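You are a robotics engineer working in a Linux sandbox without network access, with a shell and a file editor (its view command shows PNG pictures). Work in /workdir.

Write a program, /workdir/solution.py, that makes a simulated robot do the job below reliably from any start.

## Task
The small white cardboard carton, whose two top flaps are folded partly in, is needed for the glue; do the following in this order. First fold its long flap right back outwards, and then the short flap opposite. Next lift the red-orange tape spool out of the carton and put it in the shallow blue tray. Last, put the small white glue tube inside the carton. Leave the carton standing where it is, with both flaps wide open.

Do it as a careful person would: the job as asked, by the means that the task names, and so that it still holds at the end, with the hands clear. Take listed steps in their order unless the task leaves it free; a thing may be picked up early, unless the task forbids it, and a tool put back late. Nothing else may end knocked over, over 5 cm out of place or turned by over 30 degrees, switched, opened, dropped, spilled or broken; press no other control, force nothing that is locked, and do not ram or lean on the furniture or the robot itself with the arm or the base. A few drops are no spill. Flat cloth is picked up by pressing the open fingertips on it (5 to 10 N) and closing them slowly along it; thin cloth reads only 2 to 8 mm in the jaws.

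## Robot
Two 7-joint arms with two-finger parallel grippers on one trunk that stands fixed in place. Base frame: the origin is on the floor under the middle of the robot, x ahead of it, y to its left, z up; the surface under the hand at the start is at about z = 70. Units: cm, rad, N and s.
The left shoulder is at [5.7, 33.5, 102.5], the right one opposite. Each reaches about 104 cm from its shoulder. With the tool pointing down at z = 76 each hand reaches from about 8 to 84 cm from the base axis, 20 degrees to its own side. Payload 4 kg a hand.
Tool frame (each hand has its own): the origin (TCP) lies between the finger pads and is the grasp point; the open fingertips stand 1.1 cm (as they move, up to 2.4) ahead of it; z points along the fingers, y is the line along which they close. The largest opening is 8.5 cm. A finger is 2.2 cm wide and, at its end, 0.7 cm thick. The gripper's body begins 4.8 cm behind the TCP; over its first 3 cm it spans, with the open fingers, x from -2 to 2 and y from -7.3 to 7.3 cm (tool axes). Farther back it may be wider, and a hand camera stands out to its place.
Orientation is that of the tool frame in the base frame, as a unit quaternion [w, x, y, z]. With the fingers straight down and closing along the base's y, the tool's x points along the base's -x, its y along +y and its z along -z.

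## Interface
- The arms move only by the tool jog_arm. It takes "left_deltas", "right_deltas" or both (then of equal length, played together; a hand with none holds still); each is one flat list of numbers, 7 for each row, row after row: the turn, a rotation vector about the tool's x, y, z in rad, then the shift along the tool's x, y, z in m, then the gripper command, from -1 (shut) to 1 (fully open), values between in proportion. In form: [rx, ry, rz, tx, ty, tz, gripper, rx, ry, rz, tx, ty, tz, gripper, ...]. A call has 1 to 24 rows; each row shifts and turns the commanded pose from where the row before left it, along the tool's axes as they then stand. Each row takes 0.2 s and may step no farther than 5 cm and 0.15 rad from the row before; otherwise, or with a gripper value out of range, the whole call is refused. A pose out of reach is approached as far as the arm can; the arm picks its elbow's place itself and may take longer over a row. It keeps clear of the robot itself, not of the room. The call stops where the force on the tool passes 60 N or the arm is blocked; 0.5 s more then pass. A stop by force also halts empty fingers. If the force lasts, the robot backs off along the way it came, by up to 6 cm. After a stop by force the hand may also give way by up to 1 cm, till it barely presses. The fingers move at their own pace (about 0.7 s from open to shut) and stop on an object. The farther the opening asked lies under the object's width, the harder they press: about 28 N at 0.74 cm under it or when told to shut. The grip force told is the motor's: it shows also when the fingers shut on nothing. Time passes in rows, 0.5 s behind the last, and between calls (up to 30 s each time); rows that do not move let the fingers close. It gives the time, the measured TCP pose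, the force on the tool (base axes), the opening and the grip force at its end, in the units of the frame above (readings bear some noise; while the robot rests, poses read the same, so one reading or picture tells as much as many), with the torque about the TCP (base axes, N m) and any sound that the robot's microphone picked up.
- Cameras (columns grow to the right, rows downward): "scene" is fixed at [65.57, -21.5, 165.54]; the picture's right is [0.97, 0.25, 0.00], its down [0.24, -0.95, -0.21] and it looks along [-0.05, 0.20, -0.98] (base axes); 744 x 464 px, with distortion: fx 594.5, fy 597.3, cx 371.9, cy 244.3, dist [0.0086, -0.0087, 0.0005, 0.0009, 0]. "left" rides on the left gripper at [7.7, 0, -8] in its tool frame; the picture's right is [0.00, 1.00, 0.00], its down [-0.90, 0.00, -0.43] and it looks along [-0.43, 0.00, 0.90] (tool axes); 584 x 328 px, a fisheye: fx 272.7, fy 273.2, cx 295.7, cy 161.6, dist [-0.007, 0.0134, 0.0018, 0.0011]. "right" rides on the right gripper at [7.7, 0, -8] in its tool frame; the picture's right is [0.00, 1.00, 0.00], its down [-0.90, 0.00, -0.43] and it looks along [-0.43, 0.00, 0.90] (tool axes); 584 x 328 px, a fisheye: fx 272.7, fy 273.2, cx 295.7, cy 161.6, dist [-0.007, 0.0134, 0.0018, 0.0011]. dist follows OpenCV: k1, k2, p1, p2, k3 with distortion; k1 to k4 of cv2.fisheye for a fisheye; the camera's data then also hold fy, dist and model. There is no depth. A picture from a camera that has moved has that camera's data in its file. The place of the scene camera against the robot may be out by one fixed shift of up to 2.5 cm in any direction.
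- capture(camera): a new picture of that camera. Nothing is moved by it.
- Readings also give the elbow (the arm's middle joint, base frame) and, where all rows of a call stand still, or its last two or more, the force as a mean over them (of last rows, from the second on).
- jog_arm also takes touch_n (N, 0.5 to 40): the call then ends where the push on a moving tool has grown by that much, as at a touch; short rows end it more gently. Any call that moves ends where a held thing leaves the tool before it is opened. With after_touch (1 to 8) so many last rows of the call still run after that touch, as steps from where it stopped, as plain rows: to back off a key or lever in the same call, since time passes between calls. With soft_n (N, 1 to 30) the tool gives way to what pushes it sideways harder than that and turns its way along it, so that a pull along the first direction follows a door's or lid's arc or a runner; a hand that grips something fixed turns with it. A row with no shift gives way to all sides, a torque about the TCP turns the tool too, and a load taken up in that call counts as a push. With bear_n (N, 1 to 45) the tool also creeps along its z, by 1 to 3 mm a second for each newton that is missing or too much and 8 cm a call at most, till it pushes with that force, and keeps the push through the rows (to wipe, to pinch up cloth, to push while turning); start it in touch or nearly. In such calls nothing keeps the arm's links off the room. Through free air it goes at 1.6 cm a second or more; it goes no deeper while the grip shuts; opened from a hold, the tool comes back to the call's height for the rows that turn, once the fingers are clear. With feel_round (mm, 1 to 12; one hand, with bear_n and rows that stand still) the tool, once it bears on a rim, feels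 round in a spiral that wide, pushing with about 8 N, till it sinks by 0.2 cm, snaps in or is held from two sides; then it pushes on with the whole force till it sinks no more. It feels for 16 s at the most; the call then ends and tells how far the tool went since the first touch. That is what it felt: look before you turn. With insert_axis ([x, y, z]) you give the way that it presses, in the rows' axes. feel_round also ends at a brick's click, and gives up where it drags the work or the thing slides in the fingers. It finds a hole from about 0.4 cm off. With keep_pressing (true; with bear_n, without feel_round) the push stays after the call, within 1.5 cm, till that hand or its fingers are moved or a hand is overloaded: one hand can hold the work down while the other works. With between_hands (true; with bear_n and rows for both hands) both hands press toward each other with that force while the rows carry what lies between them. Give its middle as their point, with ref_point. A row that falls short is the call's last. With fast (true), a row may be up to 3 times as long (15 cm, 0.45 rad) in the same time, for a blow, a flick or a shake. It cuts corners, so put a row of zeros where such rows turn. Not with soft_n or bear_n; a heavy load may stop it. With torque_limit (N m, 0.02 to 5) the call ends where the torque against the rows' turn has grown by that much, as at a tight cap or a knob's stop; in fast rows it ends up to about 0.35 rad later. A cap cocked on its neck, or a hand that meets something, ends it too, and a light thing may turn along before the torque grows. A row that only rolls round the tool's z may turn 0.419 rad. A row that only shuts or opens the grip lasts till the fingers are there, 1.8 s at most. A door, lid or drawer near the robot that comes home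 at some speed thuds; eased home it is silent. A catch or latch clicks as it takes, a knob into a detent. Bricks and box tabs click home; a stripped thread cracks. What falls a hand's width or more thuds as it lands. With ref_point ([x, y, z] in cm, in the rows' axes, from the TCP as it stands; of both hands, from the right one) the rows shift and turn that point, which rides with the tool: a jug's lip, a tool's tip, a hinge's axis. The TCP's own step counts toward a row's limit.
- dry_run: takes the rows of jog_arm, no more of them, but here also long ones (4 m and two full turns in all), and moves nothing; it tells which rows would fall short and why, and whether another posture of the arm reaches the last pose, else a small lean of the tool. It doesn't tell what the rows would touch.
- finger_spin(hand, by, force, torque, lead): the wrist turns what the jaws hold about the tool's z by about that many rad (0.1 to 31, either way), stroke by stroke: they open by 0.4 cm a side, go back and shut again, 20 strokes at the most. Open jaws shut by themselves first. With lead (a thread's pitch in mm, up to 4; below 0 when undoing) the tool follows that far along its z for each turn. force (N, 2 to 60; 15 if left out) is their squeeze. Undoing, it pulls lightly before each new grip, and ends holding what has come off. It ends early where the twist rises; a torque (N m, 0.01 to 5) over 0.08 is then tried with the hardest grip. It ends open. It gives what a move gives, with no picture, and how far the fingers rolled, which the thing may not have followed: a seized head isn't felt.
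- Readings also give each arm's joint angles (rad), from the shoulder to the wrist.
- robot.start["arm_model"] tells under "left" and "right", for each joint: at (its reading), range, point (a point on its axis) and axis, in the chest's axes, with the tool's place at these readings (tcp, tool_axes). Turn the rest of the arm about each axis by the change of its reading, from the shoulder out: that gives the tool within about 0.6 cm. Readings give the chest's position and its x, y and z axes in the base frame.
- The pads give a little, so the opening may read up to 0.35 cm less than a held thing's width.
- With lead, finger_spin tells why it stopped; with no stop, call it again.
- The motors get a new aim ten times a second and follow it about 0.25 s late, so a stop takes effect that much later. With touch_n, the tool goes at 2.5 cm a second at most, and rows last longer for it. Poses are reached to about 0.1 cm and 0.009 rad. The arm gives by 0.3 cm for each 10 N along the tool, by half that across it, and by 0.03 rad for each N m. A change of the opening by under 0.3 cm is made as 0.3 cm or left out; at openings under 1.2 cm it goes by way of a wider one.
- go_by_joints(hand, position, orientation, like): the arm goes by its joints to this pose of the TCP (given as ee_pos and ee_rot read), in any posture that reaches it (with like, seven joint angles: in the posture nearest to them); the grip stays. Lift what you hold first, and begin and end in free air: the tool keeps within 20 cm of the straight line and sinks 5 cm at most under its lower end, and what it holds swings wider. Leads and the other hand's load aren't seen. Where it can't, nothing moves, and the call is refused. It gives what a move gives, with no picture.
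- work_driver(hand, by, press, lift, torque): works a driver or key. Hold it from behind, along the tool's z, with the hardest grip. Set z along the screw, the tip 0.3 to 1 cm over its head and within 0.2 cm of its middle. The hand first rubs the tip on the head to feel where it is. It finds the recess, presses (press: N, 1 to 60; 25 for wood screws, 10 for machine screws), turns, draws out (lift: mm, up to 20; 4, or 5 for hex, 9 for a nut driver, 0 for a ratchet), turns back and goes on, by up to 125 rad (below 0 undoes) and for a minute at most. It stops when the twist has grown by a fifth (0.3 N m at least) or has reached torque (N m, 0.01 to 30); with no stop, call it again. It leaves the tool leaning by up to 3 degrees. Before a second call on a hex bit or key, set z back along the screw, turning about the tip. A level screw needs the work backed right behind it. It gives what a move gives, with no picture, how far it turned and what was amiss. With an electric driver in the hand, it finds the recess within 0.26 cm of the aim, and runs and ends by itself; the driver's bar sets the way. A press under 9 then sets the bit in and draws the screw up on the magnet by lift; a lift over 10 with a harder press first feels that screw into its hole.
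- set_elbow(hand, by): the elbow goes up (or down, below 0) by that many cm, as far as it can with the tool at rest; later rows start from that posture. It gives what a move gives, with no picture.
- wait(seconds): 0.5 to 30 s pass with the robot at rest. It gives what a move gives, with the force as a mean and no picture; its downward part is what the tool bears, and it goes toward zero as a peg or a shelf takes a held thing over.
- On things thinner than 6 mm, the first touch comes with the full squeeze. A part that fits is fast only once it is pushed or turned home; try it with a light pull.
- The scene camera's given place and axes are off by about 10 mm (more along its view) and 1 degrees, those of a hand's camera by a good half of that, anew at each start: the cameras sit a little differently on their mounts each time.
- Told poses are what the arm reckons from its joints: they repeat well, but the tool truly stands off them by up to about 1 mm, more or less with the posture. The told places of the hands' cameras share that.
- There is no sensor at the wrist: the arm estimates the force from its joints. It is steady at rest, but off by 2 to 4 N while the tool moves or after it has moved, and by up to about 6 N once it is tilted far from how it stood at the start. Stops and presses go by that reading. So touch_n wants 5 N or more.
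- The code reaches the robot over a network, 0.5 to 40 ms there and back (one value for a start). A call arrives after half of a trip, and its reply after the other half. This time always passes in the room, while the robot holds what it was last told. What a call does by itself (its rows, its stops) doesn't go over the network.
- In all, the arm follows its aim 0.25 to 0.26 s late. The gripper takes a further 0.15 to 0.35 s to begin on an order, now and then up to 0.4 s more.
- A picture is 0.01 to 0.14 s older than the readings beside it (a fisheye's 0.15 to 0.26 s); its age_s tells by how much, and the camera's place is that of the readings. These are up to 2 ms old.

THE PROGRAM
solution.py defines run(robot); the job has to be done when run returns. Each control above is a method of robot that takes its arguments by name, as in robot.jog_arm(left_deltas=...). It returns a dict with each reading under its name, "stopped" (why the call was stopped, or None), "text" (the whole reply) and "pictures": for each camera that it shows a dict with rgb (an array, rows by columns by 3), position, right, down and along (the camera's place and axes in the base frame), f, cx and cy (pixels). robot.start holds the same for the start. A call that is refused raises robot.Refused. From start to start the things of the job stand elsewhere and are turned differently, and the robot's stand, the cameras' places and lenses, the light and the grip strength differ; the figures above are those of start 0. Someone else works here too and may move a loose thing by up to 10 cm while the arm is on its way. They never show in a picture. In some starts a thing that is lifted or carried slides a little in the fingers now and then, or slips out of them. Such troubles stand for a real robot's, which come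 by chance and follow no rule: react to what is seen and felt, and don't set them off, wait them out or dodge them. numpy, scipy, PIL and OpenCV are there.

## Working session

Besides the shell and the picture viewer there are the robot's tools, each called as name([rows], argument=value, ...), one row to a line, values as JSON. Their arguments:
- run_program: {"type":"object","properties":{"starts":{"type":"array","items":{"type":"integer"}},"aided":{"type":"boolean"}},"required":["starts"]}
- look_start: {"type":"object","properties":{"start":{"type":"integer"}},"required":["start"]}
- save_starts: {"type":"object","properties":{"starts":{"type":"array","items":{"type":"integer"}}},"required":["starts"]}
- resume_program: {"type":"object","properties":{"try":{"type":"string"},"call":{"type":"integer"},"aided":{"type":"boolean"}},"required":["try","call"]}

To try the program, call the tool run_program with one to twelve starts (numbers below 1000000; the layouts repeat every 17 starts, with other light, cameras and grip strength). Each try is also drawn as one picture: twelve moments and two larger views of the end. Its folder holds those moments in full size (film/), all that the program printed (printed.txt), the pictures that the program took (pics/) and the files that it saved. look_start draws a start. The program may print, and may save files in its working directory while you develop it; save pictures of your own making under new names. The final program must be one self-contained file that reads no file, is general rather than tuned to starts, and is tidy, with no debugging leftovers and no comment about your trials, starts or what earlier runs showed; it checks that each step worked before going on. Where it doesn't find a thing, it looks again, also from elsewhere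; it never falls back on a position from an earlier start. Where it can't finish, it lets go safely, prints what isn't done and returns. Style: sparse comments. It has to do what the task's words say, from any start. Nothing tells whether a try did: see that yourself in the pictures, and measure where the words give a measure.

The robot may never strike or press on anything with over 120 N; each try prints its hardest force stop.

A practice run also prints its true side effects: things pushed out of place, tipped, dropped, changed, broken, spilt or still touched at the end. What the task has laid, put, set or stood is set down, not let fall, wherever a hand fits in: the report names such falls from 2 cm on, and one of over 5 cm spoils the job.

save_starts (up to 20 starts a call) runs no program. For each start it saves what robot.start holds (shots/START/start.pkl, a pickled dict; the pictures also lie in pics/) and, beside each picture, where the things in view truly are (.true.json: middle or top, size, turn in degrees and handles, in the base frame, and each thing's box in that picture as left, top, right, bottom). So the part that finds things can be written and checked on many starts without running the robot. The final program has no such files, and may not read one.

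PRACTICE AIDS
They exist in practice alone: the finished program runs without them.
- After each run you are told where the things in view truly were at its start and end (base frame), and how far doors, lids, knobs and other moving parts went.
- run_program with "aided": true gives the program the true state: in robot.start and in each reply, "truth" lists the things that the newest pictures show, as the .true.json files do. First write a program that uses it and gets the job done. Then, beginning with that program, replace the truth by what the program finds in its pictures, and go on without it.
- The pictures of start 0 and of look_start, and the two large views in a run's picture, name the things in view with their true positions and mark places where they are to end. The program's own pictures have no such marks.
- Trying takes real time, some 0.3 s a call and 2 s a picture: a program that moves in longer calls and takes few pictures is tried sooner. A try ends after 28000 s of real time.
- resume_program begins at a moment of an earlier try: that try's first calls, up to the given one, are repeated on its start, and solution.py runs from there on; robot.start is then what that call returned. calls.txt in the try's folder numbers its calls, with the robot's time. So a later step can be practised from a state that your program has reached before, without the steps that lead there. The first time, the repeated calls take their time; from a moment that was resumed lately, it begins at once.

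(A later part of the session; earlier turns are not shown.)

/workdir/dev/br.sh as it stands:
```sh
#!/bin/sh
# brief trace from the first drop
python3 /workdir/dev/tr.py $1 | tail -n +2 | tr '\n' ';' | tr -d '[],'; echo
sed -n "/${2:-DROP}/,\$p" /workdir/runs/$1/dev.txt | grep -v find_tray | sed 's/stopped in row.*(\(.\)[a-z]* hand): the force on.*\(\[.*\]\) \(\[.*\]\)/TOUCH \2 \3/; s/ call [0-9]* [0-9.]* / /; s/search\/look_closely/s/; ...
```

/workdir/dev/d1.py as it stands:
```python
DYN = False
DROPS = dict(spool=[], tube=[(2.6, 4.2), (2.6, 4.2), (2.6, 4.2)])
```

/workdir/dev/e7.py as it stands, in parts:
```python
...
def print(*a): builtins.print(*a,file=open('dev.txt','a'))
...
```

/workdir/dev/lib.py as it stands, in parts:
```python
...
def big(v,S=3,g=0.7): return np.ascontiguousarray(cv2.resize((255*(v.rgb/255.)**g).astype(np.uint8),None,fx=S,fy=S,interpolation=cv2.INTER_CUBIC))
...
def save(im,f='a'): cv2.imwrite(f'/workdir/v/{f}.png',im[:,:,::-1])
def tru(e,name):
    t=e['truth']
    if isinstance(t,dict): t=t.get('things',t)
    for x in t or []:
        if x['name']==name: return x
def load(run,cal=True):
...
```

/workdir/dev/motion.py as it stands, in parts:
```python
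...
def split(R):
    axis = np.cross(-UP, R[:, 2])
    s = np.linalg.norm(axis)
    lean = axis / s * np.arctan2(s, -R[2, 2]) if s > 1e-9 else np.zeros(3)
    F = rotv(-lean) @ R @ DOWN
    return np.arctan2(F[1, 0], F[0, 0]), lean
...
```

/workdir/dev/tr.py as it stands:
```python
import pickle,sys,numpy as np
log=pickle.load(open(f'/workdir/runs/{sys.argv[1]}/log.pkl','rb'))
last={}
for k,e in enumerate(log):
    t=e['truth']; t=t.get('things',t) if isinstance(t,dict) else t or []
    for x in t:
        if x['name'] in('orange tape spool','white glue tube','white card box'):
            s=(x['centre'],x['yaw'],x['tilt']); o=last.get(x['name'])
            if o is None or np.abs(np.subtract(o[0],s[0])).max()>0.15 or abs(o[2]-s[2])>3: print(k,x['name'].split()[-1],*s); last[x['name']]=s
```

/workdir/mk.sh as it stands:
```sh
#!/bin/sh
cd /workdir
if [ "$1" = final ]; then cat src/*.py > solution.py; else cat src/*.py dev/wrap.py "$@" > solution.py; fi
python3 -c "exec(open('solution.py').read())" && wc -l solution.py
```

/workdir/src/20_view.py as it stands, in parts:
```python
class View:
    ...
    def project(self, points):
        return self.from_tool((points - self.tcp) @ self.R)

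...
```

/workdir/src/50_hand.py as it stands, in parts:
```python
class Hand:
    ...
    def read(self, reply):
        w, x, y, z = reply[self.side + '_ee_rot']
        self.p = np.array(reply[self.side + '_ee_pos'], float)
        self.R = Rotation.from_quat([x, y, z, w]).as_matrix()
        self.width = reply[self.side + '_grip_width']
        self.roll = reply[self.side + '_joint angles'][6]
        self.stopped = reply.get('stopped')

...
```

run_program(starts=[1,2,3,4,13,15], aided=true)

```text
start 1: the program ran to its end; ended at 196 s after 111 calls; force stops 0; side effects: none; picture: runs/032_start1/film.png
truly, at the start (base frame, cm): white box lid middle [78.0, 5.7, 76.8], turned to 125.0 degrees (shut 175.0, open 0.0); white box flap middle [78.0, 3.6, 75.9], turned to -125.0 degrees (shut -170.0, open 0.0); orange tape spool middle [78.0, 5.0, 71.4], turned -90.0 degrees; board tray top [62.6, -37.2, 70.2], turned -67.0 degrees; white glue tube middle [68.4, 20.6, 70.5], turned 166.0 degrees; white card box middle [78.0, 5.0, 72.1], turned 0.0 degrees; blue board tray middle [62.6, -37.2, 71.2], turned -67.0 degrees; empty red can middle [86.6, 50.4, 76.8], turned -132.0 degrees
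truly, at the end (base frame, cm): white box lid middle [77.9, 11.0, 74.2], turned to 2.0 degrees (shut 175.0, open 0.0); white box flap middle [78.1, 0.8, 74.2], turned to -0.4 degrees (shut -170.0, open 0.0); orange tape spool middle [60.5, -33.9, 71.5], turned -51.0 degrees; board tray top [62.6, -37.2, 70.2], turned -67.0 degrees; white glue tube middle [77.5, 5.4, 70.6], turned 172.0 degrees; white card box middle [78.0, 5.4, 72.1], turned 1.0 degrees; blue board tray middle [62.6, -37.2, 71.2], turned -67.0 degrees; grey scrap tray middle [61.3, -60.2, 71.2], turned -90.0 degrees; steel alcohol dish middle [73.2, -55.2, 71.6], turned -90.0 degrees
truly, parts that move: white box lid turns from 175 (shut) to 0 (open) degrees: 125 at the start, 2 to 125 on the way, 2 at the end; white box flap turns from -170 (shut) to 0 (open) degrees: -125 at the start, -125 to -0.4 on the way, -0.4 at the end; foil tape tail turns from 0 (shut) to 100 (open) degrees: -0.2 at the start, -0.2 to -0.2 on the way, -0.2 at the end; foil tape tail turns from 0 (shut) to 100 (open) degrees: 0.2 at the start, 0.2 to 0.2 on the way, 0.2 at the end; curved tweezers arm turns from 0 (shut) to 4 (open) degrees: -0 at the start, -0 to -0 on the way, -0 at the end; foil tape tail turns from 0 (shut) to 100 (open) degrees: -0.2 at the start, -0.2 to -0.2 on the way, -0.2 at the end
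The job is done.

start 2: the program ran to its end; ended at 212 s after 123 calls; force stops 0; side effects: none; picture: runs/032_start2/film.png
truly, at the start (base frame, cm): white box lid middle [73.0, -4.3, 76.8], turned to 125.0 degrees (shut 175.0, open 0.0); white box flap middle [73.0, -6.4, 75.9], turned to -125.0 degrees (shut -170.0, open 0.0); orange tape spool middle [73.0, -5.0, 71.4], turned -90.0 degrees; board tray top [73.2, -33.8, 70.2], turned 113.0 degrees; white glue tube middle [57.3, 21.2, 70.5], turned -19.0 degrees; white card box middle [73.0, -5.0, 72.1], turned 0.0 degrees; blue board tray middle [73.2, -33.8, 71.2], turned 113.0 degrees; empty red can middle [81.6, 40.4, 76.8], turned -132.0 degrees
truly, at the end (base frame, cm): white box lid middle [73.7, 0.5, 74.3], turned to 2.3 degrees (shut 175.0, open 0.0); white box flap middle [73.8, -9.6, 74.2], turned to -2.1 degrees (shut -170.0, open 0.0); orange tape spool middle [73.0, -34.1, 71.5], turned -90.0 degrees; board tray top [73.2, -33.8, 70.2], turned 113.0 degrees; white glue tube middle [73.8, -5.2, 70.6], turned 0.0 degrees; white card box middle [73.8, -5.1, 72.1], turned 1.0 degrees; grey scrap tray middle [56.3, -70.2, 71.2], turned -90.0 degrees; blue board tray middle [73.2, -33.8, 71.2], turned 113.0 degrees; steel alcohol dish middle [68.2, -65.2, 71.6], turned -90.0 degrees
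truly, parts that move: white box lid turns from 175 (shut) to 0 (open) degrees: 125 at the start, 2.3 to 125 on the way, 2.3 at the end; white box flap turns from -170 (shut) to 0 (open) degrees: -125 at the start, -125 to -2.1 on the way, -2.1 at the end; pliers handle turns from 0 (shut) to 38 (open) degrees: 0 at the start, 0 to 0 on the way, 0 at the end; foil tape tail turns from 0 (shut) to 100 (open) degrees: -0.2 at the start, -0.2 to -0.2 on the way, -0.2 at the end; foil tape tail turns from 0 (shut) to 100 (open) degrees: -0.2 at the start, -0.2 to -0.2 on the way, -0.2 at the end; foil tape tail turns from 0 (shut) to 100 (open) degrees: 0.2 at the start, 0.2 to 0.2 on the way, 0.2 at the end; curved tweezers arm turns from 0 (shut) to 4 (open) degrees: -0 at the start, -0 to -0 on the way, -0 at the end
The job is done.

start 3: the program ran to its end; ended at 201 s after 114 calls; force stops 0; side effects: none; picture: runs/032_start3/film.png
truly, at the start (base frame, cm): white box lid middle [73.0, 0.7, 76.8], turned to 125.0 degrees (shut 175.0, open 0.0); white box flap middle [73.0, -1.4, 75.9], turned to -125.0 degrees (shut -170.0, open 0.0); orange tape spool middle [73.0, 0.0, 71.4], turned -90.0 degrees; board tray top [70.4, -19.2, 70.2], turned -171.0 degrees; white glue tube middle [73.1, 27.2, 70.5], turned 59.0 degrees; white card box middle [73.0, 0.0, 72.1], turned 0.0 degrees; blue board tray middle [70.4, -19.2, 71.2], turned -171.0 degrees
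truly, at the end (base frame, cm): white box lid middle [72.9, 5.6, 74.4], turned to 4.7 degrees (shut 175.0, open 0.0); white box flap middle [73.0, -4.5, 74.3], turned to -4.2 degrees (shut -170.0, open 0.0); orange tape spool middle [70.5, -18.9, 71.5], turned -169.0 degrees; board tray top [70.4, -19.2, 70.2], turned -171.0 degrees; white glue tube middle [71.8, 0.3, 70.8], turned -46.0 degrees; white card box middle [73.0, 0.0, 72.1], turned 1.0 degrees; grey scrap tray middle [56.3, -65.2, 71.2], turned -90.0 degrees; steel alcohol dish middle [68.2, -60.2, 71.6], turned -90.0 degrees; empty red can middle [81.6, 45.4, 76.8], turned -132.0 degrees
truly, parts that move: white box lid turns from 175 (shut) to 0 (open) degrees: 125 at the start, 4.7 to 125 on the way, 4.7 at the end; white box flap turns from -170 (shut) to 0 (open) degrees: -125 at the start, -125 to -4.2 on the way, -4.2 at the end; pliers handle turns from 0 (shut) to 38 (open) degrees: 0 at the start, 0 to 0 on the way, 0 at the end
The job is done.

start 4: the program ran to its end; ended at 197 s after 111 calls; force stops 0; side effects: none; picture: runs/032_start4/film.png
truly, at the start (base frame, cm): white box lid middle [73.0, 0.7, 76.8], turned to 125.0 degrees (shut 175.0, open 0.0); white box flap middle [73.0, -1.4, 75.9], turned to -125.0 degrees (shut -170.0, open 0.0); orange tape spool middle [73.0, 0.0, 71.4], turned -90.0 degrees; board tray top [58.5, -13.9, 70.2], turned 175.0 degrees; white glue tube middle [57.9, 40.6, 70.5], turned 124.0 degrees; white card box middle [73.0, 0.0, 72.1], turned 0.0 degrees; blue board tray middle [58.5, -13.9, 71.2], turned 175.0 degrees
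truly, at the end (base frame, cm): white box lid middle [73.0, 5.5, 74.2], turned to 1.7 degrees (shut 175.0, open 0.0); white box flap middle [73.0, -4.7, 74.2], turned to -1.2 degrees (shut -170.0, open 0.0); orange tape spool middle [58.4, -14.1, 71.5], turned -161.0 degrees; board tray top [58.5, -13.9, 70.2], turned 175.0 degrees; white glue tube middle [72.4, -0.5, 70.6], turned -32.0 degrees; white card box middle [73.0, -0.2, 72.1], turned 0.0 degrees; grey scrap tray middle [56.3, -65.2, 71.2], turned -90.0 degrees; steel alcohol dish middle [68.2, -60.2, 71.6], turned -90.0 degrees; blue board tray middle [58.5, -13.9, 71.2], turned 175.0 degrees
truly, parts that move: white box lid turns from 175 (shut) to 0 (open) degrees: 125 at the start, 1.7 to 125 on the way, 1.7 at the end; white box flap turns from -170 (shut) to 0 (open) degrees: -125 at the start, -125 to -1.2 on the way, -1.2 at the end
The job is done.

start 13: the program ran to its end; ended at 197 s after 121 calls; force stops 0; side effects: none; picture: runs/032_start13/film.png
truly, at the start (base frame, cm): white box lid middle [78.0, 5.7, 76.8], turned to 125.0 degrees (shut 175.0, open 0.0); white box flap middle [78.0, 3.6, 75.9], turned to -125.0 degrees (shut -170.0, open 0.0); orange tape spool middle [78.0, 5.0, 71.4], turned -90.0 degrees; board tray top [77.5, -15.7, 70.2], turned 97.0 degrees; white glue tube middle [69.5, 22.2, 70.5], turned -62.0 degrees; white card box middle [78.0, 5.0, 72.1], turned 0.0 degrees; blue board tray middle [77.5, -15.7, 71.2], turned 97.0 degrees
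truly, at the end (base frame, cm): white box lid middle [78.0, 10.7, 74.2], turned to 1.7 degrees (shut 175.0, open 0.0); white box flap middle [78.1, 0.5, 74.2], turned to -1.0 degrees (shut -170.0, open 0.0); orange tape spool middle [77.5, -15.4, 71.5], turned -34.0 degrees; board tray top [77.5, -15.7, 70.2], turned 97.0 degrees; white glue tube middle [77.2, 5.2, 70.7], turned -40.0 degrees; white card box middle [78.0, 5.0, 72.1], turned 0.0 degrees; grey scrap tray middle [61.3, -60.2, 71.2], turned -90.0 degrees; steel alcohol dish middle [73.2, -55.2, 71.6], turned -90.0 degrees
truly, parts that move: white box lid turns from 175 (shut) to 0 (open) degrees: 125 at the start, 1.7 to 125 on the way, 1.7 at the end; white box flap turns from -170 (shut) to 0 (open) degrees: -125 at the start, -125 to -1 on the way, -1 at the end; pliers handle turns from 0 (shut) to 38 (open) degrees: 0 at the start, 0 to 0 on the way, 0 at the end; foil tape tail turns from 0 (shut) to 100 (open) degrees: -0.2 at the start, -0.2 to -0.2 on the way, -0.2 at the end; foil tape tail turns from 0 (shut) to 100 (open) degrees: 0.2 at the start, 0.2 to 0.2 on the way, 0.2 at the end; curved tweezers arm turns from 0 (shut) to 4 (open) degrees: -0 at the start, -0 to -0 on the way, -0 at the end; foil tape tail turns from 0 (shut) to 100 (open) degrees: -0.2 at the start, -0.2 to -0.2 on the way, -0.2 at the end
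The job is done.

start 15: the program ran to its end; ended at 230 s after 142 calls; force stops 0; side effects: none; picture: runs/032_start15/film.png
truly, at the start (base frame, cm): white box lid middle [73.0, -4.3, 76.8], turned to 125.0 degrees (shut 175.0, open 0.0); white box flap middle [73.0, -6.4, 75.9], turned to -125.0 degrees (shut -170.0, open 0.0); orange tape spool middle [73.0, -5.0, 71.4], turned -90.0 degrees; board tray top [59.7, -35.9, 70.2], turned -176.0 degrees; white glue tube middle [58.8, 15.5, 70.5], turned 176.0 degrees; white card box middle [73.0, -5.0, 72.1], turned 0.0 degrees; blue board tray middle [59.7, -35.9, 71.2], turned -176.0 degrees; empty red can middle [81.6, 40.4, 76.8], turned -132.0 degrees; white backlight panel middle [91.7, 27.6, 71.3], turned -128.0 degrees; small ivory phone shell middle [92.9, 25.1, 70.9], turned -95.0 degrees; steel alcohol dish middle [68.2, -65.2, 71.6], turned -90.0 degrees; narrow charger lead tip middle [84.3, -49.3, 70.3], turned 179.0 degrees; white tablet back cover middle [93.1, 32.2, 70.7], turned -89.0 degrees; half-peeled display middle [94.2, 30.4, 71.2], turned -122.0 degrees
truly, at the end (base frame, cm): white box lid middle [73.0, 0.6, 74.1], turned to 0.0 degrees (shut 175.0, open 0.0); white box flap middle [72.9, -9.6, 74.2], turned to -1.0 degrees (shut -170.0, open 0.0); orange tape spool middle [59.3, -35.9, 71.5], turned -118.0 degrees; board tray top [59.7, -35.9, 70.2], turned -176.0 degrees; white glue tube middle [72.3, -5.0, 70.6], turned -164.0 degrees; white card box middle [72.9, -5.1, 72.1], turned 0.0 degrees; blue board tray middle [59.7, -35.9, 71.2], turned -176.0 degrees; grey scrap tray middle [56.3, -70.2, 71.2], turned -90.0 degrees; steel alcohol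 dish middle [68.2, -65.2, 71.6], turned -90.0 degrees
truly, parts that move: white box lid turns from 175 (shut) to 0 (open) degrees: 125 at the start, 0 to 125 on the way, 0 at the end; white box flap turns from -170 (shut) to 0 (open) degrees: -125 at the start, -125 to -1 on the way, -1 at the end; pliers handle turns from 0 (shut) to 38 (open) degrees: 0 at the start, 0 to 0 on the way, 0 at the end
The job is done.
```

```bash
cd /workdir && for s in 1 2 3 4 13 15; do echo -n "$s: "; sed -n '/DROP/,$p' runs/032_start$s/dev.txt | grep "DROP\|grip 0.3\|tube_inside\|STOP" | sed 's/ \[.*\] lean.*//; s/DROP tube \[[^]]*\]/DROP/; s/stopped in.*//; s/  */ /g' | tr '\n' ';'; echo; done; echo "DYN = True
SEED = 1
DROPS = dict(spool=[], tube=[(4.5, 8), (4.5, 8), (4.5, 8)])" > dev/d1.py; ./mk.sh dev/drop.py dev/d1.py
```

```text
1:  DROP [-3.68 -0.04 8.13]; grip 0.3 -> 0.67; grip 0.3 -> 0.19; tube_inside True;
2:  DROP [-3.27 0.03 8.63]; grip 0.3 -> 1.25; grip 0.3 -> 0.23; tube_inside True;
3:  DROP [-3.66 0.03 8.5 ]; grip 0.3 -> 0.21; grip 0.3 -> 0.29; tube_inside True;
4:  DROP [-3.08 0.11 8.23]; grip 0.3 -> 0.29; grip 0.3 -> 0.36; tube_inside True;
13:  DROP [-3.41 0.05 8.71]; grip 0.3 -> 0.41; grip 0.3 -> 0.41; tube_inside True;
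15:  DROP [-2.75 0.01 8.1 ]; grip 0.3 -> 0.28; grip 0.3 -> 0.25; tube_inside True;
1327 solution.py
```

run_program(starts=[0,5,6,9,11,30], aided=true)

```text
start 0: the program ran to its end; ended at 219 s after 124 calls; force stops 0; side effects: none; picture: runs/033_start0/film.png
truly, at the start (base frame, cm): white box lid middle [73.0, -4.3, 76.8], turned to 125.0 degrees (shut 175.0, open 0.0); white box flap middle [73.0, -6.4, 75.9], turned to -125.0 degrees (shut -170.0, open 0.0); orange tape spool middle [73.0, -5.0, 71.4], turned -90.0 degrees; board tray top [71.9, -19.3, 70.2], turned 15.0 degrees; white glue tube middle [66.3, 31.3, 70.5], turned -103.0 degrees; white card box middle [73.0, -5.0, 72.1], turned 0.0 degrees; empty red can middle [81.6, 40.4, 76.8], turned -132.0 degrees; blue board tray middle [71.9, -19.3, 71.2], turned 15.0 degrees; white backlight panel middle [91.7, 27.6, 71.3], turned -128.0 degrees; small ivory phone shell middle [92.9, 25.1, 70.9], turned -95.0 degrees; white tablet back cover middle [93.1, 32.2, 70.7], turned -89.0 degrees; half-peeled display middle [94.2, 30.4, 71.2], turned -122.0 degrees
truly, at the end (base frame, cm): white box lid middle [73.0, 0.6, 74.3], turned to 2.4 degrees (shut 175.0, open 0.0); white box flap middle [73.0, -9.5, 74.2], turned to -1.3 degrees (shut -170.0, open 0.0); orange tape spool middle [72.0, -19.6, 71.5], turned -90.0 degrees; board tray top [71.9, -19.3, 70.2], turned 15.0 degrees; white glue tube middle [72.8, -3.6, 70.6], turned 166.0 degrees; white card box middle [73.0, -5.0, 72.1], turned 0.0 degrees; grey scrap tray middle [56.3, -70.2, 71.2], turned -90.0 degrees; steel alcohol dish middle [68.2, -65.2, 71.6], turned -90.0 degrees; empty red can middle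 [81.6, 40.4, 76.8], turned -132.0 degrees
truly, parts that move: white box lid turns from 175 (shut) to 0 (open) degrees: 125 at the start, 2.4 to 125 on the way, 2.4 at the end; white box flap turns from -170 (shut) to 0 (open) degrees: -125 at the start, -125 to -1.3 on the way, -1.3 at the end; pliers handle turns from 0 (shut) to 38 (open) degrees: 0 at the start, 0 to 0 on the way, 0 at the end; foil tape tail turns from 0 (shut) to 100 (open) degrees: -0.2 at the start, -0.2 to -0.2 on the way, -0.2 at the end; foil tape tail turns from 0 (shut) to 100 (open) degrees: -0.2 at the start, -0.2 to -0.2 on the way, -0.2 at the end; foil tape tail turns from 0 (shut) to 100 (open) degrees: 0.2 at the start, 0.2 to 0.2 on the way, 0.2 at the end; curved tweezers arm turns from 0 (shut) to 4 (open) degrees: -0 at the start, -0 to -0 on the way, -0 at the end
The job is done.

start 5: the program ran to its end; ended at 329 s after 178 calls; force stops 0; side effects: tape spool tipped; picture: runs/033_start5/film.png
truly, at the start (base frame, cm): white box lid middle [73.0, 5.7, 76.8], turned to 125.0 degrees (shut 175.0, open 0.0); white box flap middle [73.0, 3.6, 75.9], turned to -125.0 degrees (shut -170.0, open 0.0); orange tape spool middle [73.0, 5.0, 71.4], turned -90.0 degrees; board tray top [74.2, -18.8, 70.2], turned 60.0 degrees; white glue tube middle [60.6, 45.9, 70.5], turned -52.0 degrees; white card box middle [73.0, 5.0, 72.1], turned 0.0 degrees; blue board tray middle [74.2, -18.8, 71.2], turned 60.0 degrees; empty red can middle [81.6, 50.4, 76.8], turned -132.0 degrees; white backlight panel middle [91.7, 37.6, 71.3], turned -128.0 degrees
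truly, at the end (base frame, cm): white box lid middle [73.6, 10.7, 74.1], turned to 0.1 degrees (shut 175.0, open 0.0); white box flap middle [72.9, 0.5, 74.1], turned to 0.0 degrees (shut -170.0, open 0.0); orange tape spool middle [74.0, -19.1, 71.5], turned -131.0 degrees; board tray top [74.2, -18.8, 70.2], turned 60.0 degrees; white glue tube middle [72.6, 6.1, 70.6], turned 154.0 degrees; white card box middle [73.2, 5.0, 72.1], turned -4.0 degrees; grey scrap tray middle [56.3, -60.2, 71.2], turned -90.0 degrees; steel alcohol dish middle [68.2, -55.2, 71.6], turned -90.0 degrees; sponge middle [68.0, -65.8, 71.6]
truly, parts that move: white box lid turns from 175 (shut) to 0 (open) degrees: 125 at the start, 0.1 to 125 on the way, 0.1 at the end; white box flap turns from -170 (shut) to 0 (open) degrees: -125 at the start, -125 to 0 on the way, 0 at the end; pliers handle turns from 0 (shut) to 38 (open) degrees: 0 at the start, 0 to 0 on the way, 0 at the end; foil tape tail turns from 0 (shut) to 100 (open) degrees: -0.2 at the start, -0.2 to -0.2 on the way, -0.2 at the end; foil tape tail turns from 0 (shut) to 100 (open) degrees: -0.2 at the start, -0.2 to -0.2 on the way, -0.2 at the end; foil tape tail turns from 0 (shut) to 100 (open) degrees: 0.2 at the start, 0.2 to 0.2 on the way, 0.2 at the end; curved tweezers arm turns from 0 (shut) to 4 (open) degrees: -0 at the start, -0 to -0 on the way, -0 at the end; far board catch slides from 0 (shut) to 1 (open) mm: -0 at the start, -0 to -0 on the way, -0 at the end
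The job is done.

start 6: the program ran to its end; ended at 285 s after 175 calls; force stops 0; side effects: none; picture: runs/033_start6/film.png
truly, at the start (base frame, cm): white box lid middle [73.0, -4.3, 76.8], turned to 125.0 degrees (shut 175.0, open 0.0); white box flap middle [73.0, -6.4, 75.9], turned to -125.0 degrees (shut -170.0, open 0.0); orange tape spool middle [73.0, -5.0, 71.4], turned -90.0 degrees; board tray top [62.8, -38.5, 70.2], turned 17.0 degrees; white glue tube middle [59.0, 12.3, 70.5], turned 14.0 degrees; white card box middle [73.0, -5.0, 72.1], turned 0.0 degrees; blue board tray middle [62.8, -38.5, 71.2], turned 17.0 degrees; empty red can middle [81.6, 40.4, 76.8], turned -132.0 degrees
truly, at the end (base frame, cm): white box lid middle [73.0, 0.6, 74.2], turned to 1.1 degrees (shut 175.0, open 0.0); white box flap middle [73.0, -9.5, 74.2], turned to -1.7 degrees (shut -170.0, open 0.0); orange tape spool middle [62.9, -38.6, 71.5], turned -90.0 degrees; board tray top [62.8, -38.5, 70.2], turned 17.0 degrees; white glue tube middle [73.1, -4.9, 70.6], turned 179.0 degrees; white card box middle [73.0, -5.0, 72.1], turned 0.0 degrees; blue board tray middle [62.8, -38.5, 71.2], turned 17.0 degrees; grey scrap tray middle [56.3, -70.2, 71.2], turned -90.0 degrees; steel alcohol dish middle [68.2, -65.2, 71.6], turned -90.0 degrees
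truly, parts that move: white box lid turns from 175 (shut) to 0 (open) degrees: 125 at the start, 1.1 to 125 on the way, 1.1 at the end; white box flap turns from -170 (shut) to 0 (open) degrees: -125 at the start, -125 to -1.7 on the way, -1.7 at the end; pliers handle turns from 0 (shut) to 38 (open) degrees: 0 at the start, 0 to 0 on the way, 0 at the end; curved tweezers arm turns from 0 (shut) to 4 (open) degrees: -0 at the start, -0 to -0 on the way, -0 at the end
The job is done.

start 9: the program ran to its end; ended at 352 s after 206 calls; force stops 0; side effects: none; picture: runs/033_start9/film.png
truly, at the start (base frame, cm): white box lid middle [68.0, -4.3, 76.8], turned to 125.0 degrees (shut 175.0, open 0.0); white box flap middle [68.0, -6.4, 75.9], turned to -125.0 degrees (shut -170.0, open 0.0); orange tape spool middle [68.0, -5.0, 71.4], turned -90.0 degrees; board tray top [52.5, -31.1, 70.2], turned 122.0 degrees; white glue tube middle [49.8, 25.6, 70.5], turned -15.0 degrees; white card box middle [68.0, -5.0, 72.1], turned 0.0 degrees; blue board tray middle [52.5, -31.1, 71.2], turned 122.0 degrees; empty red can middle [76.6, 40.4, 76.8], turned -132.0 degrees
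truly, at the end (base frame, cm): white box lid middle [68.1, 0.6, 74.3], turned to 2.3 degrees (shut 175.0, open 0.0); white box flap middle [68.1, -9.6, 74.3], turned to -4.0 degrees (shut -170.0, open 0.0); orange tape spool middle [52.6, -31.2, 71.5], turned -90.0 degrees; board tray top [52.5, -31.1, 70.2], turned 122.0 degrees; white glue tube middle [68.1, -5.0, 70.6], turned 180.0 degrees; white card box middle [68.1, -5.1, 72.1], turned 0.0 degrees; blue board tray middle [52.5, -31.1, 71.2], turned 122.0 degrees; grey scrap tray middle [51.3, -70.2, 71.2], turned -90.0 degrees; empty red can middle [76.6, 40.4, 76.8], turned -132.0 degrees; steel alcohol dish middle [63.2, -65.2, 71.6], turned -90.0 degrees
truly, parts that move: white box lid turns from 175 (shut) to 0 (open) degrees: 125 at the start, 2.3 to 125 on the way, 2.3 at the end; white box flap turns from -170 (shut) to 0 (open) degrees: -125 at the start, -125 to -4 on the way, -4 at the end
The job is done.

start 11: the program ran to its end; ended at 313 s after 167 calls; force stops 0; side effects: none; picture: runs/033_start11/film.png
truly, at the start (base frame, cm): white box lid middle [68.0, 0.7, 76.8], turned to 125.0 degrees (shut 175.0, open 0.0); white box flap middle [68.0, -1.4, 75.9], turned to -125.0 degrees (shut -170.0, open 0.0); orange tape spool middle [68.0, 0.0, 71.4], turned -90.0 degrees; board tray top [61.9, -19.1, 70.2], turned -63.0 degrees; white glue tube middle [67.2, 23.7, 70.5], turned -59.0 degrees; white card box middle [68.0, 0.0, 72.1], turned 0.0 degrees; blue board tray middle [61.9, -19.1, 71.2], turned -63.0 degrees; empty red can middle [76.6, 45.4, 76.8], turned -132.0 degrees
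truly, at the end (base frame, cm): white box lid middle [68.1, 5.6, 74.3], turned to 2.3 degrees (shut 175.0, open 0.0); white box flap middle [68.1, -4.5, 74.2], turned to -1.9 degrees (shut -170.0, open 0.0); orange tape spool middle [62.1, -19.6, 71.5], turned -90.0 degrees; board tray top [61.9, -19.1, 70.2], turned -63.0 degrees; white glue tube middle [66.7, 0.6, 72.1], turned -3.0 degrees; white card box middle [68.1, 0.0, 72.1], turned 0.0 degrees; grey scrap tray middle [51.3, -65.2, 71.2], turned -90.0 degrees; steel alcohol dish middle [63.2, -60.2, 71.6], turned -90.0 degrees; blue board tray middle [61.9, -19.1, 71.2], turned -63.0 degrees; empty red can middle [76.6, 45.4, 76.8], turned -132.0 degrees; sponge middle [63.0, -70.8, 71.6]
truly, parts that move: white box lid turns from 175 (shut) to 0 (open) degrees: 125 at the start, 2.3 to 125 on the way, 2.3 at the end; white box flap turns from -170 (shut) to 0 (open) degrees: -125 at the start, -125 to -1.9 on the way, -1.9 at the end; pliers handle turns from 0 (shut) to 38 (open) degrees: 0 at the start, 0 to 0 on the way, 0 at the end
The job is done.

start 30: the program ran to its end; ended at 263 s after 162 calls; force stops 0; side effects: none; picture: runs/033_start30/film.png
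truly, at the start (base frame, cm): white box lid middle [78.0, 5.7, 76.8], turned to 125.0 degrees (shut 175.0, open 0.0); white box flap middle [78.0, 3.6, 75.9], turned to -125.0 degrees (shut -170.0, open 0.0); orange tape spool middle [78.0, 5.0, 71.4], turned -90.0 degrees; board tray top [77.5, -15.7, 70.2], turned 97.0 degrees; white glue tube middle [69.5, 22.2, 70.5], turned -62.0 degrees; white card box middle [78.0, 5.0, 72.1], turned 0.0 degrees; blue board tray middle [77.5, -15.7, 71.2], turned 97.0 degrees
truly, at the end (base frame, cm): white box lid middle [78.0, 10.8, 74.2], turned to 1.7 degrees (shut 175.0, open 0.0); white box flap middle [78.1, 0.6, 74.2], turned to -1.2 degrees (shut -170.0, open 0.0); orange tape spool middle [77.4, -15.4, 71.5], turned -33.0 degrees; board tray top [77.5, -15.7, 70.2], turned 97.0 degrees; white glue tube middle [78.1, 5.5, 70.6], turned -1.0 degrees; white card box middle [78.1, 5.1, 72.1], turned 1.0 degrees; grey scrap tray middle [61.3, -60.2, 71.2], turned -90.0 degrees; steel alcohol dish middle [73.2, -55.2, 71.6], turned -90.0 degrees
truly, parts that move: white box lid turns from 175 (shut) to 0 (open) degrees: 125 at the start, 1.7 to 125 on the way, 1.7 at the end; white box flap turns from -170 (shut) to 0 (open) degrees: -125 at the start, -125 to -1.2 on the way, -1.2 at the end
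The job is done.
```

```bash
cd /workdir && sh dev/br.sh 033_start5 "spool_from_carton" 60 | grep -v "^carton\|^$" | head -36
```

```text
0 tube 60.6 45.9 70.5 -52.0 5;0 box 73.0 5.0 72.1 0.0 0;8 spool 66.7 -1.2 72.1 -98.0 90;10 spool 73.9 -19.3 77.6 -97.0 90;10 box 73.2 5.0 72.1 -4.0 0;11 spool 74.0 -19.2 72.3 -97.0 90;12 spool 74.0 -19.1 71.5 -131.0 180;15 tube 68.2 5.6 73.0 7.0 77;18 tube 65.7 8.0 70.6 79.0 124;21 tube 72.6 6.1 70.6 154.0 165;
LOOK 7 right spool_from_carton [72.99 4.84 79.55]
spool [73.1 5.03 71.42] yaw 90 tilt 0 m 0.96
grip 3.85 -> 3.88 [72.99 4.84 79.56] lean 15
grip 4.55 -> 4.56 [73.13 4.82 75.35] lean 15
grip 3.6 -> 4.25 [73.08 4.94 73.53] lean 15
STOP call 45 spool_to_tray/carry stopped in row 4 (right hand): the held thing left the tool; the commanded po
grip 3.6 -> 3.6 [65.88 -4.26 78.95] lean 15
LOOK 8 right locate_spool/s [65.83 -4.15 86.03]
spool [66.74 -0.81 72.34] yaw -97 tilt 90 m 0.90
LOOK 9 right stray_spool [66.75 -0.82 82.74]
spool [66.74 -1.03 72.27] yaw 82 tilt 90 m 0.99
grip 3.6 -> 3.6 [66.75 -0.83 82.74] lean 0
grip 2.0 -> 2.6 [66.74 -1.1 75.7 ] lean 0
LOOK 10 right spool_to_tray [ 74.02 -19.09 81.2 ]
STOP call 63 spool_to_tray TOUCH [41.89 41.88 97.93] [ 74.02 -19.06 75.88]
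grip 3.8 -> 3.84 [ 74.02 -19.06 75.87] lean 0
LOOK 11 right locate_spool/s [ 74.06 -18.96 85.99]
spool [ 74.07 -18.98 72.4 ] yaw 84 tilt 90 m 0.99
STOP call 70 lay_flat/poke TOUCH [41.89 41.88 97.92] [ 75.08 -19.06 76.95]
LOOK 12 right locate_spool/s [ 74.08 -18.96 85.93]
spool [ 74.1 -19.12 71.41] yaw 90 tilt 0 m 1.00
tubes [60.79 46. 70.38] yaw -53 tilt 7 m 0.93 | [81.97 57.33 70.56] yaw 8 tilt 0 m 0.30
tubes [ 71.88 -57.29 70.56] yaw 109 tilt 0 m 0.59 | [ 63.66 -58.78 70.56] yaw -83 tilt 0 m 0.45
tubes [78.17 10.03 70.39] yaw 74 tilt 7 m 0.41 | [66.66 8.49 70.56] yaw 77 tilt 0 m 0.39
LOOK 13 left locate_tube/search/look_for_tube [60.83 46.02 87.03]
tubes [60.76 45.82 70.39] yaw -53 tilt 7 m 0.98
LOOK 14 left pick_tube [60.77 45.75 80.34]
tubes [60.69 45.83 70.37] yaw -53 tilt 7 m 1.00
grip 2.2 -> 2.23 [60.8 45.78 80.35] lean 0
grip 0.7 -> 1.21 [60.71 45.84 72.57] lean 0
DROP dyn 6.577108495255836 0 3
grip 0.7 -> 0.71 [73.1 4.95 78.39] lean 0
LOOK 15 left look_for_tube [72.3 5.4 87.01]
tubes [68.02 5.7 70.38] yaw -163 tilt 7 m 0.20 | [77.72 3.83 70.38] yaw 72 tilt 7 m 0.08
tubes [66.14 7.88 70.56] yaw -76 tilt 0 m 0.28 | [67.2 2.99 70.37] yaw 102 tilt 7 m 0.21
```

```bash
cd /workdir && for f in runs/0{10,11,12,13,14,27,28,30,32,33}_*/dev.txt; do python3 - $f <<'E'
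import sys,re
L=open(sys.argv[1]).read().split('\n')
for i,l in enumerate(L):
    if 'spool_to_tray' in l and 'left the tool' in l:
        g=[x for x in L[i:] if 'grip' in x][0]; a=[x for x in L[i:] if 'find_spool' in x and 'None' not in x][0]
        print(sys.argv[1][5:17],re.sub(' +',' ',g[g.index('['):]),'->',re.sub(' +',' ',a[16:]))
E
done; ls -d runs/0{10,11,12,13,14,27,28,30,32,33}_* | wc -l
```

```text
013_start115 [77.98 5.2 79.03] lean 27 -> [77.79 5.03 71.39] yaw 90 tilt 0 m 0.93
014_start115 [78.06 5.09 79.03] lean 26 -> [78.11 4.97 71.39] yaw 90 tilt 0 m 0.93
028_start133 [ 64.08 -15.72 78.72] lean 0 -> [63.24 -9.6 71.36] yaw 90 tilt 0 m 1.00
028_start133 [ 61.26 -32.33 78.74] lean 0 -> [ 58.11 -27.81 71.39] yaw 90 tilt 0 m 0.93
030_start145 [67.91 -4.99 78.74] lean 0 -> [67.84 -4.76 71.39] yaw 90 tilt 0 m 0.90
030_start147 [68. -0.02 78.85] lean 0 -> [67.84 0.27 71.4 ] yaw 90 tilt 0 m 0.90
032_start15/ [ 64.19 -12.1 78.96] lean 0 -> [64.05 -8.18 71.39] yaw 90 tilt 0 m 1.00
032_start15/ [ 60.49 -30.92 78.63] lean 0 -> [ 60.53 -23.93 71.38] yaw 90 tilt 0 m 0.93
033_start5/d [65.88 -4.26 78.95] lean 15 -> [66.74 -0.81 72.34] yaw -97 tilt 90 m 0.90
76Traceback (most recent call last):
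  File "<stdin>", line 2, in <module>
FileNotFoundError: [Errno 2] No such file or directory: 'runs/010_*/dev.txt'
```

```bash
cd /workdir && cat > /tmp/t.py <<'E'
exec(open('/workdir/dev/lib.py').read())
C=load('033_start5'); t=[]
for k in (7,8,9,11,12):
    v=C[k]; c=np.array(tru(v.e,'orange tape spool')['centre']); u=v.project(c).astype(int)
    t.append(cv2.resize(big(v,1)[u[1]-45:u[1]+45,u[0]-45:u[0]+45],None,fx=4,fy=4,interpolation=cv2.INTER_CUBIC))
C=load('033_start6'); v=[v for v in C if 'locate_spool' in v.tag][0]
c=np.array(tru(v.e,'orange tape spool')['centre']); u=v.project(c).astype(int)
t.append(cv2.resize(big(v,1)[u[1]-45:u[1]+45,u[0]-45:u[0]+45],None,fx=4,fy=4,interpolation=cv2.INTER_CUBIC))
save(np.vstack([np.hstack(t[:3]),np.hstack(t[3:])]))
E
python3 /tmp/t.py
```

```text
(no output)
```

View /workdir/v/a.png

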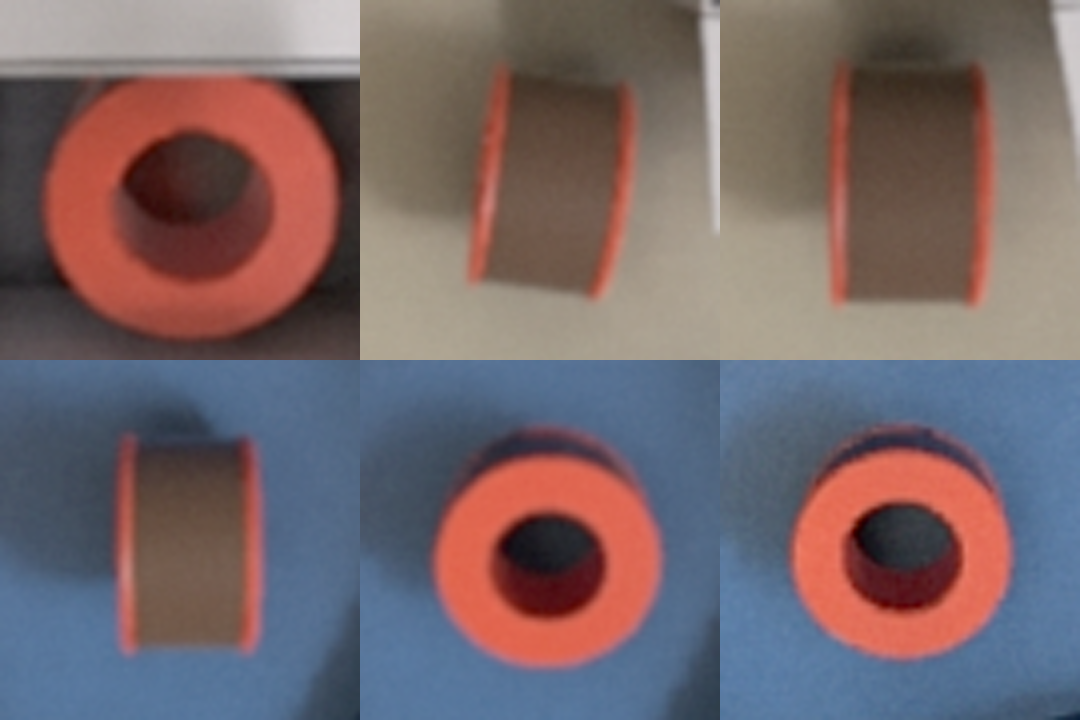

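```bash
cd /workdir && ./mk.sh && grep -c DROPS solution.py; df -h /workdir | tail -1
```

```text
1281 solution.py
0
/dev/vda        252G  3.8G   78G   5% /
```

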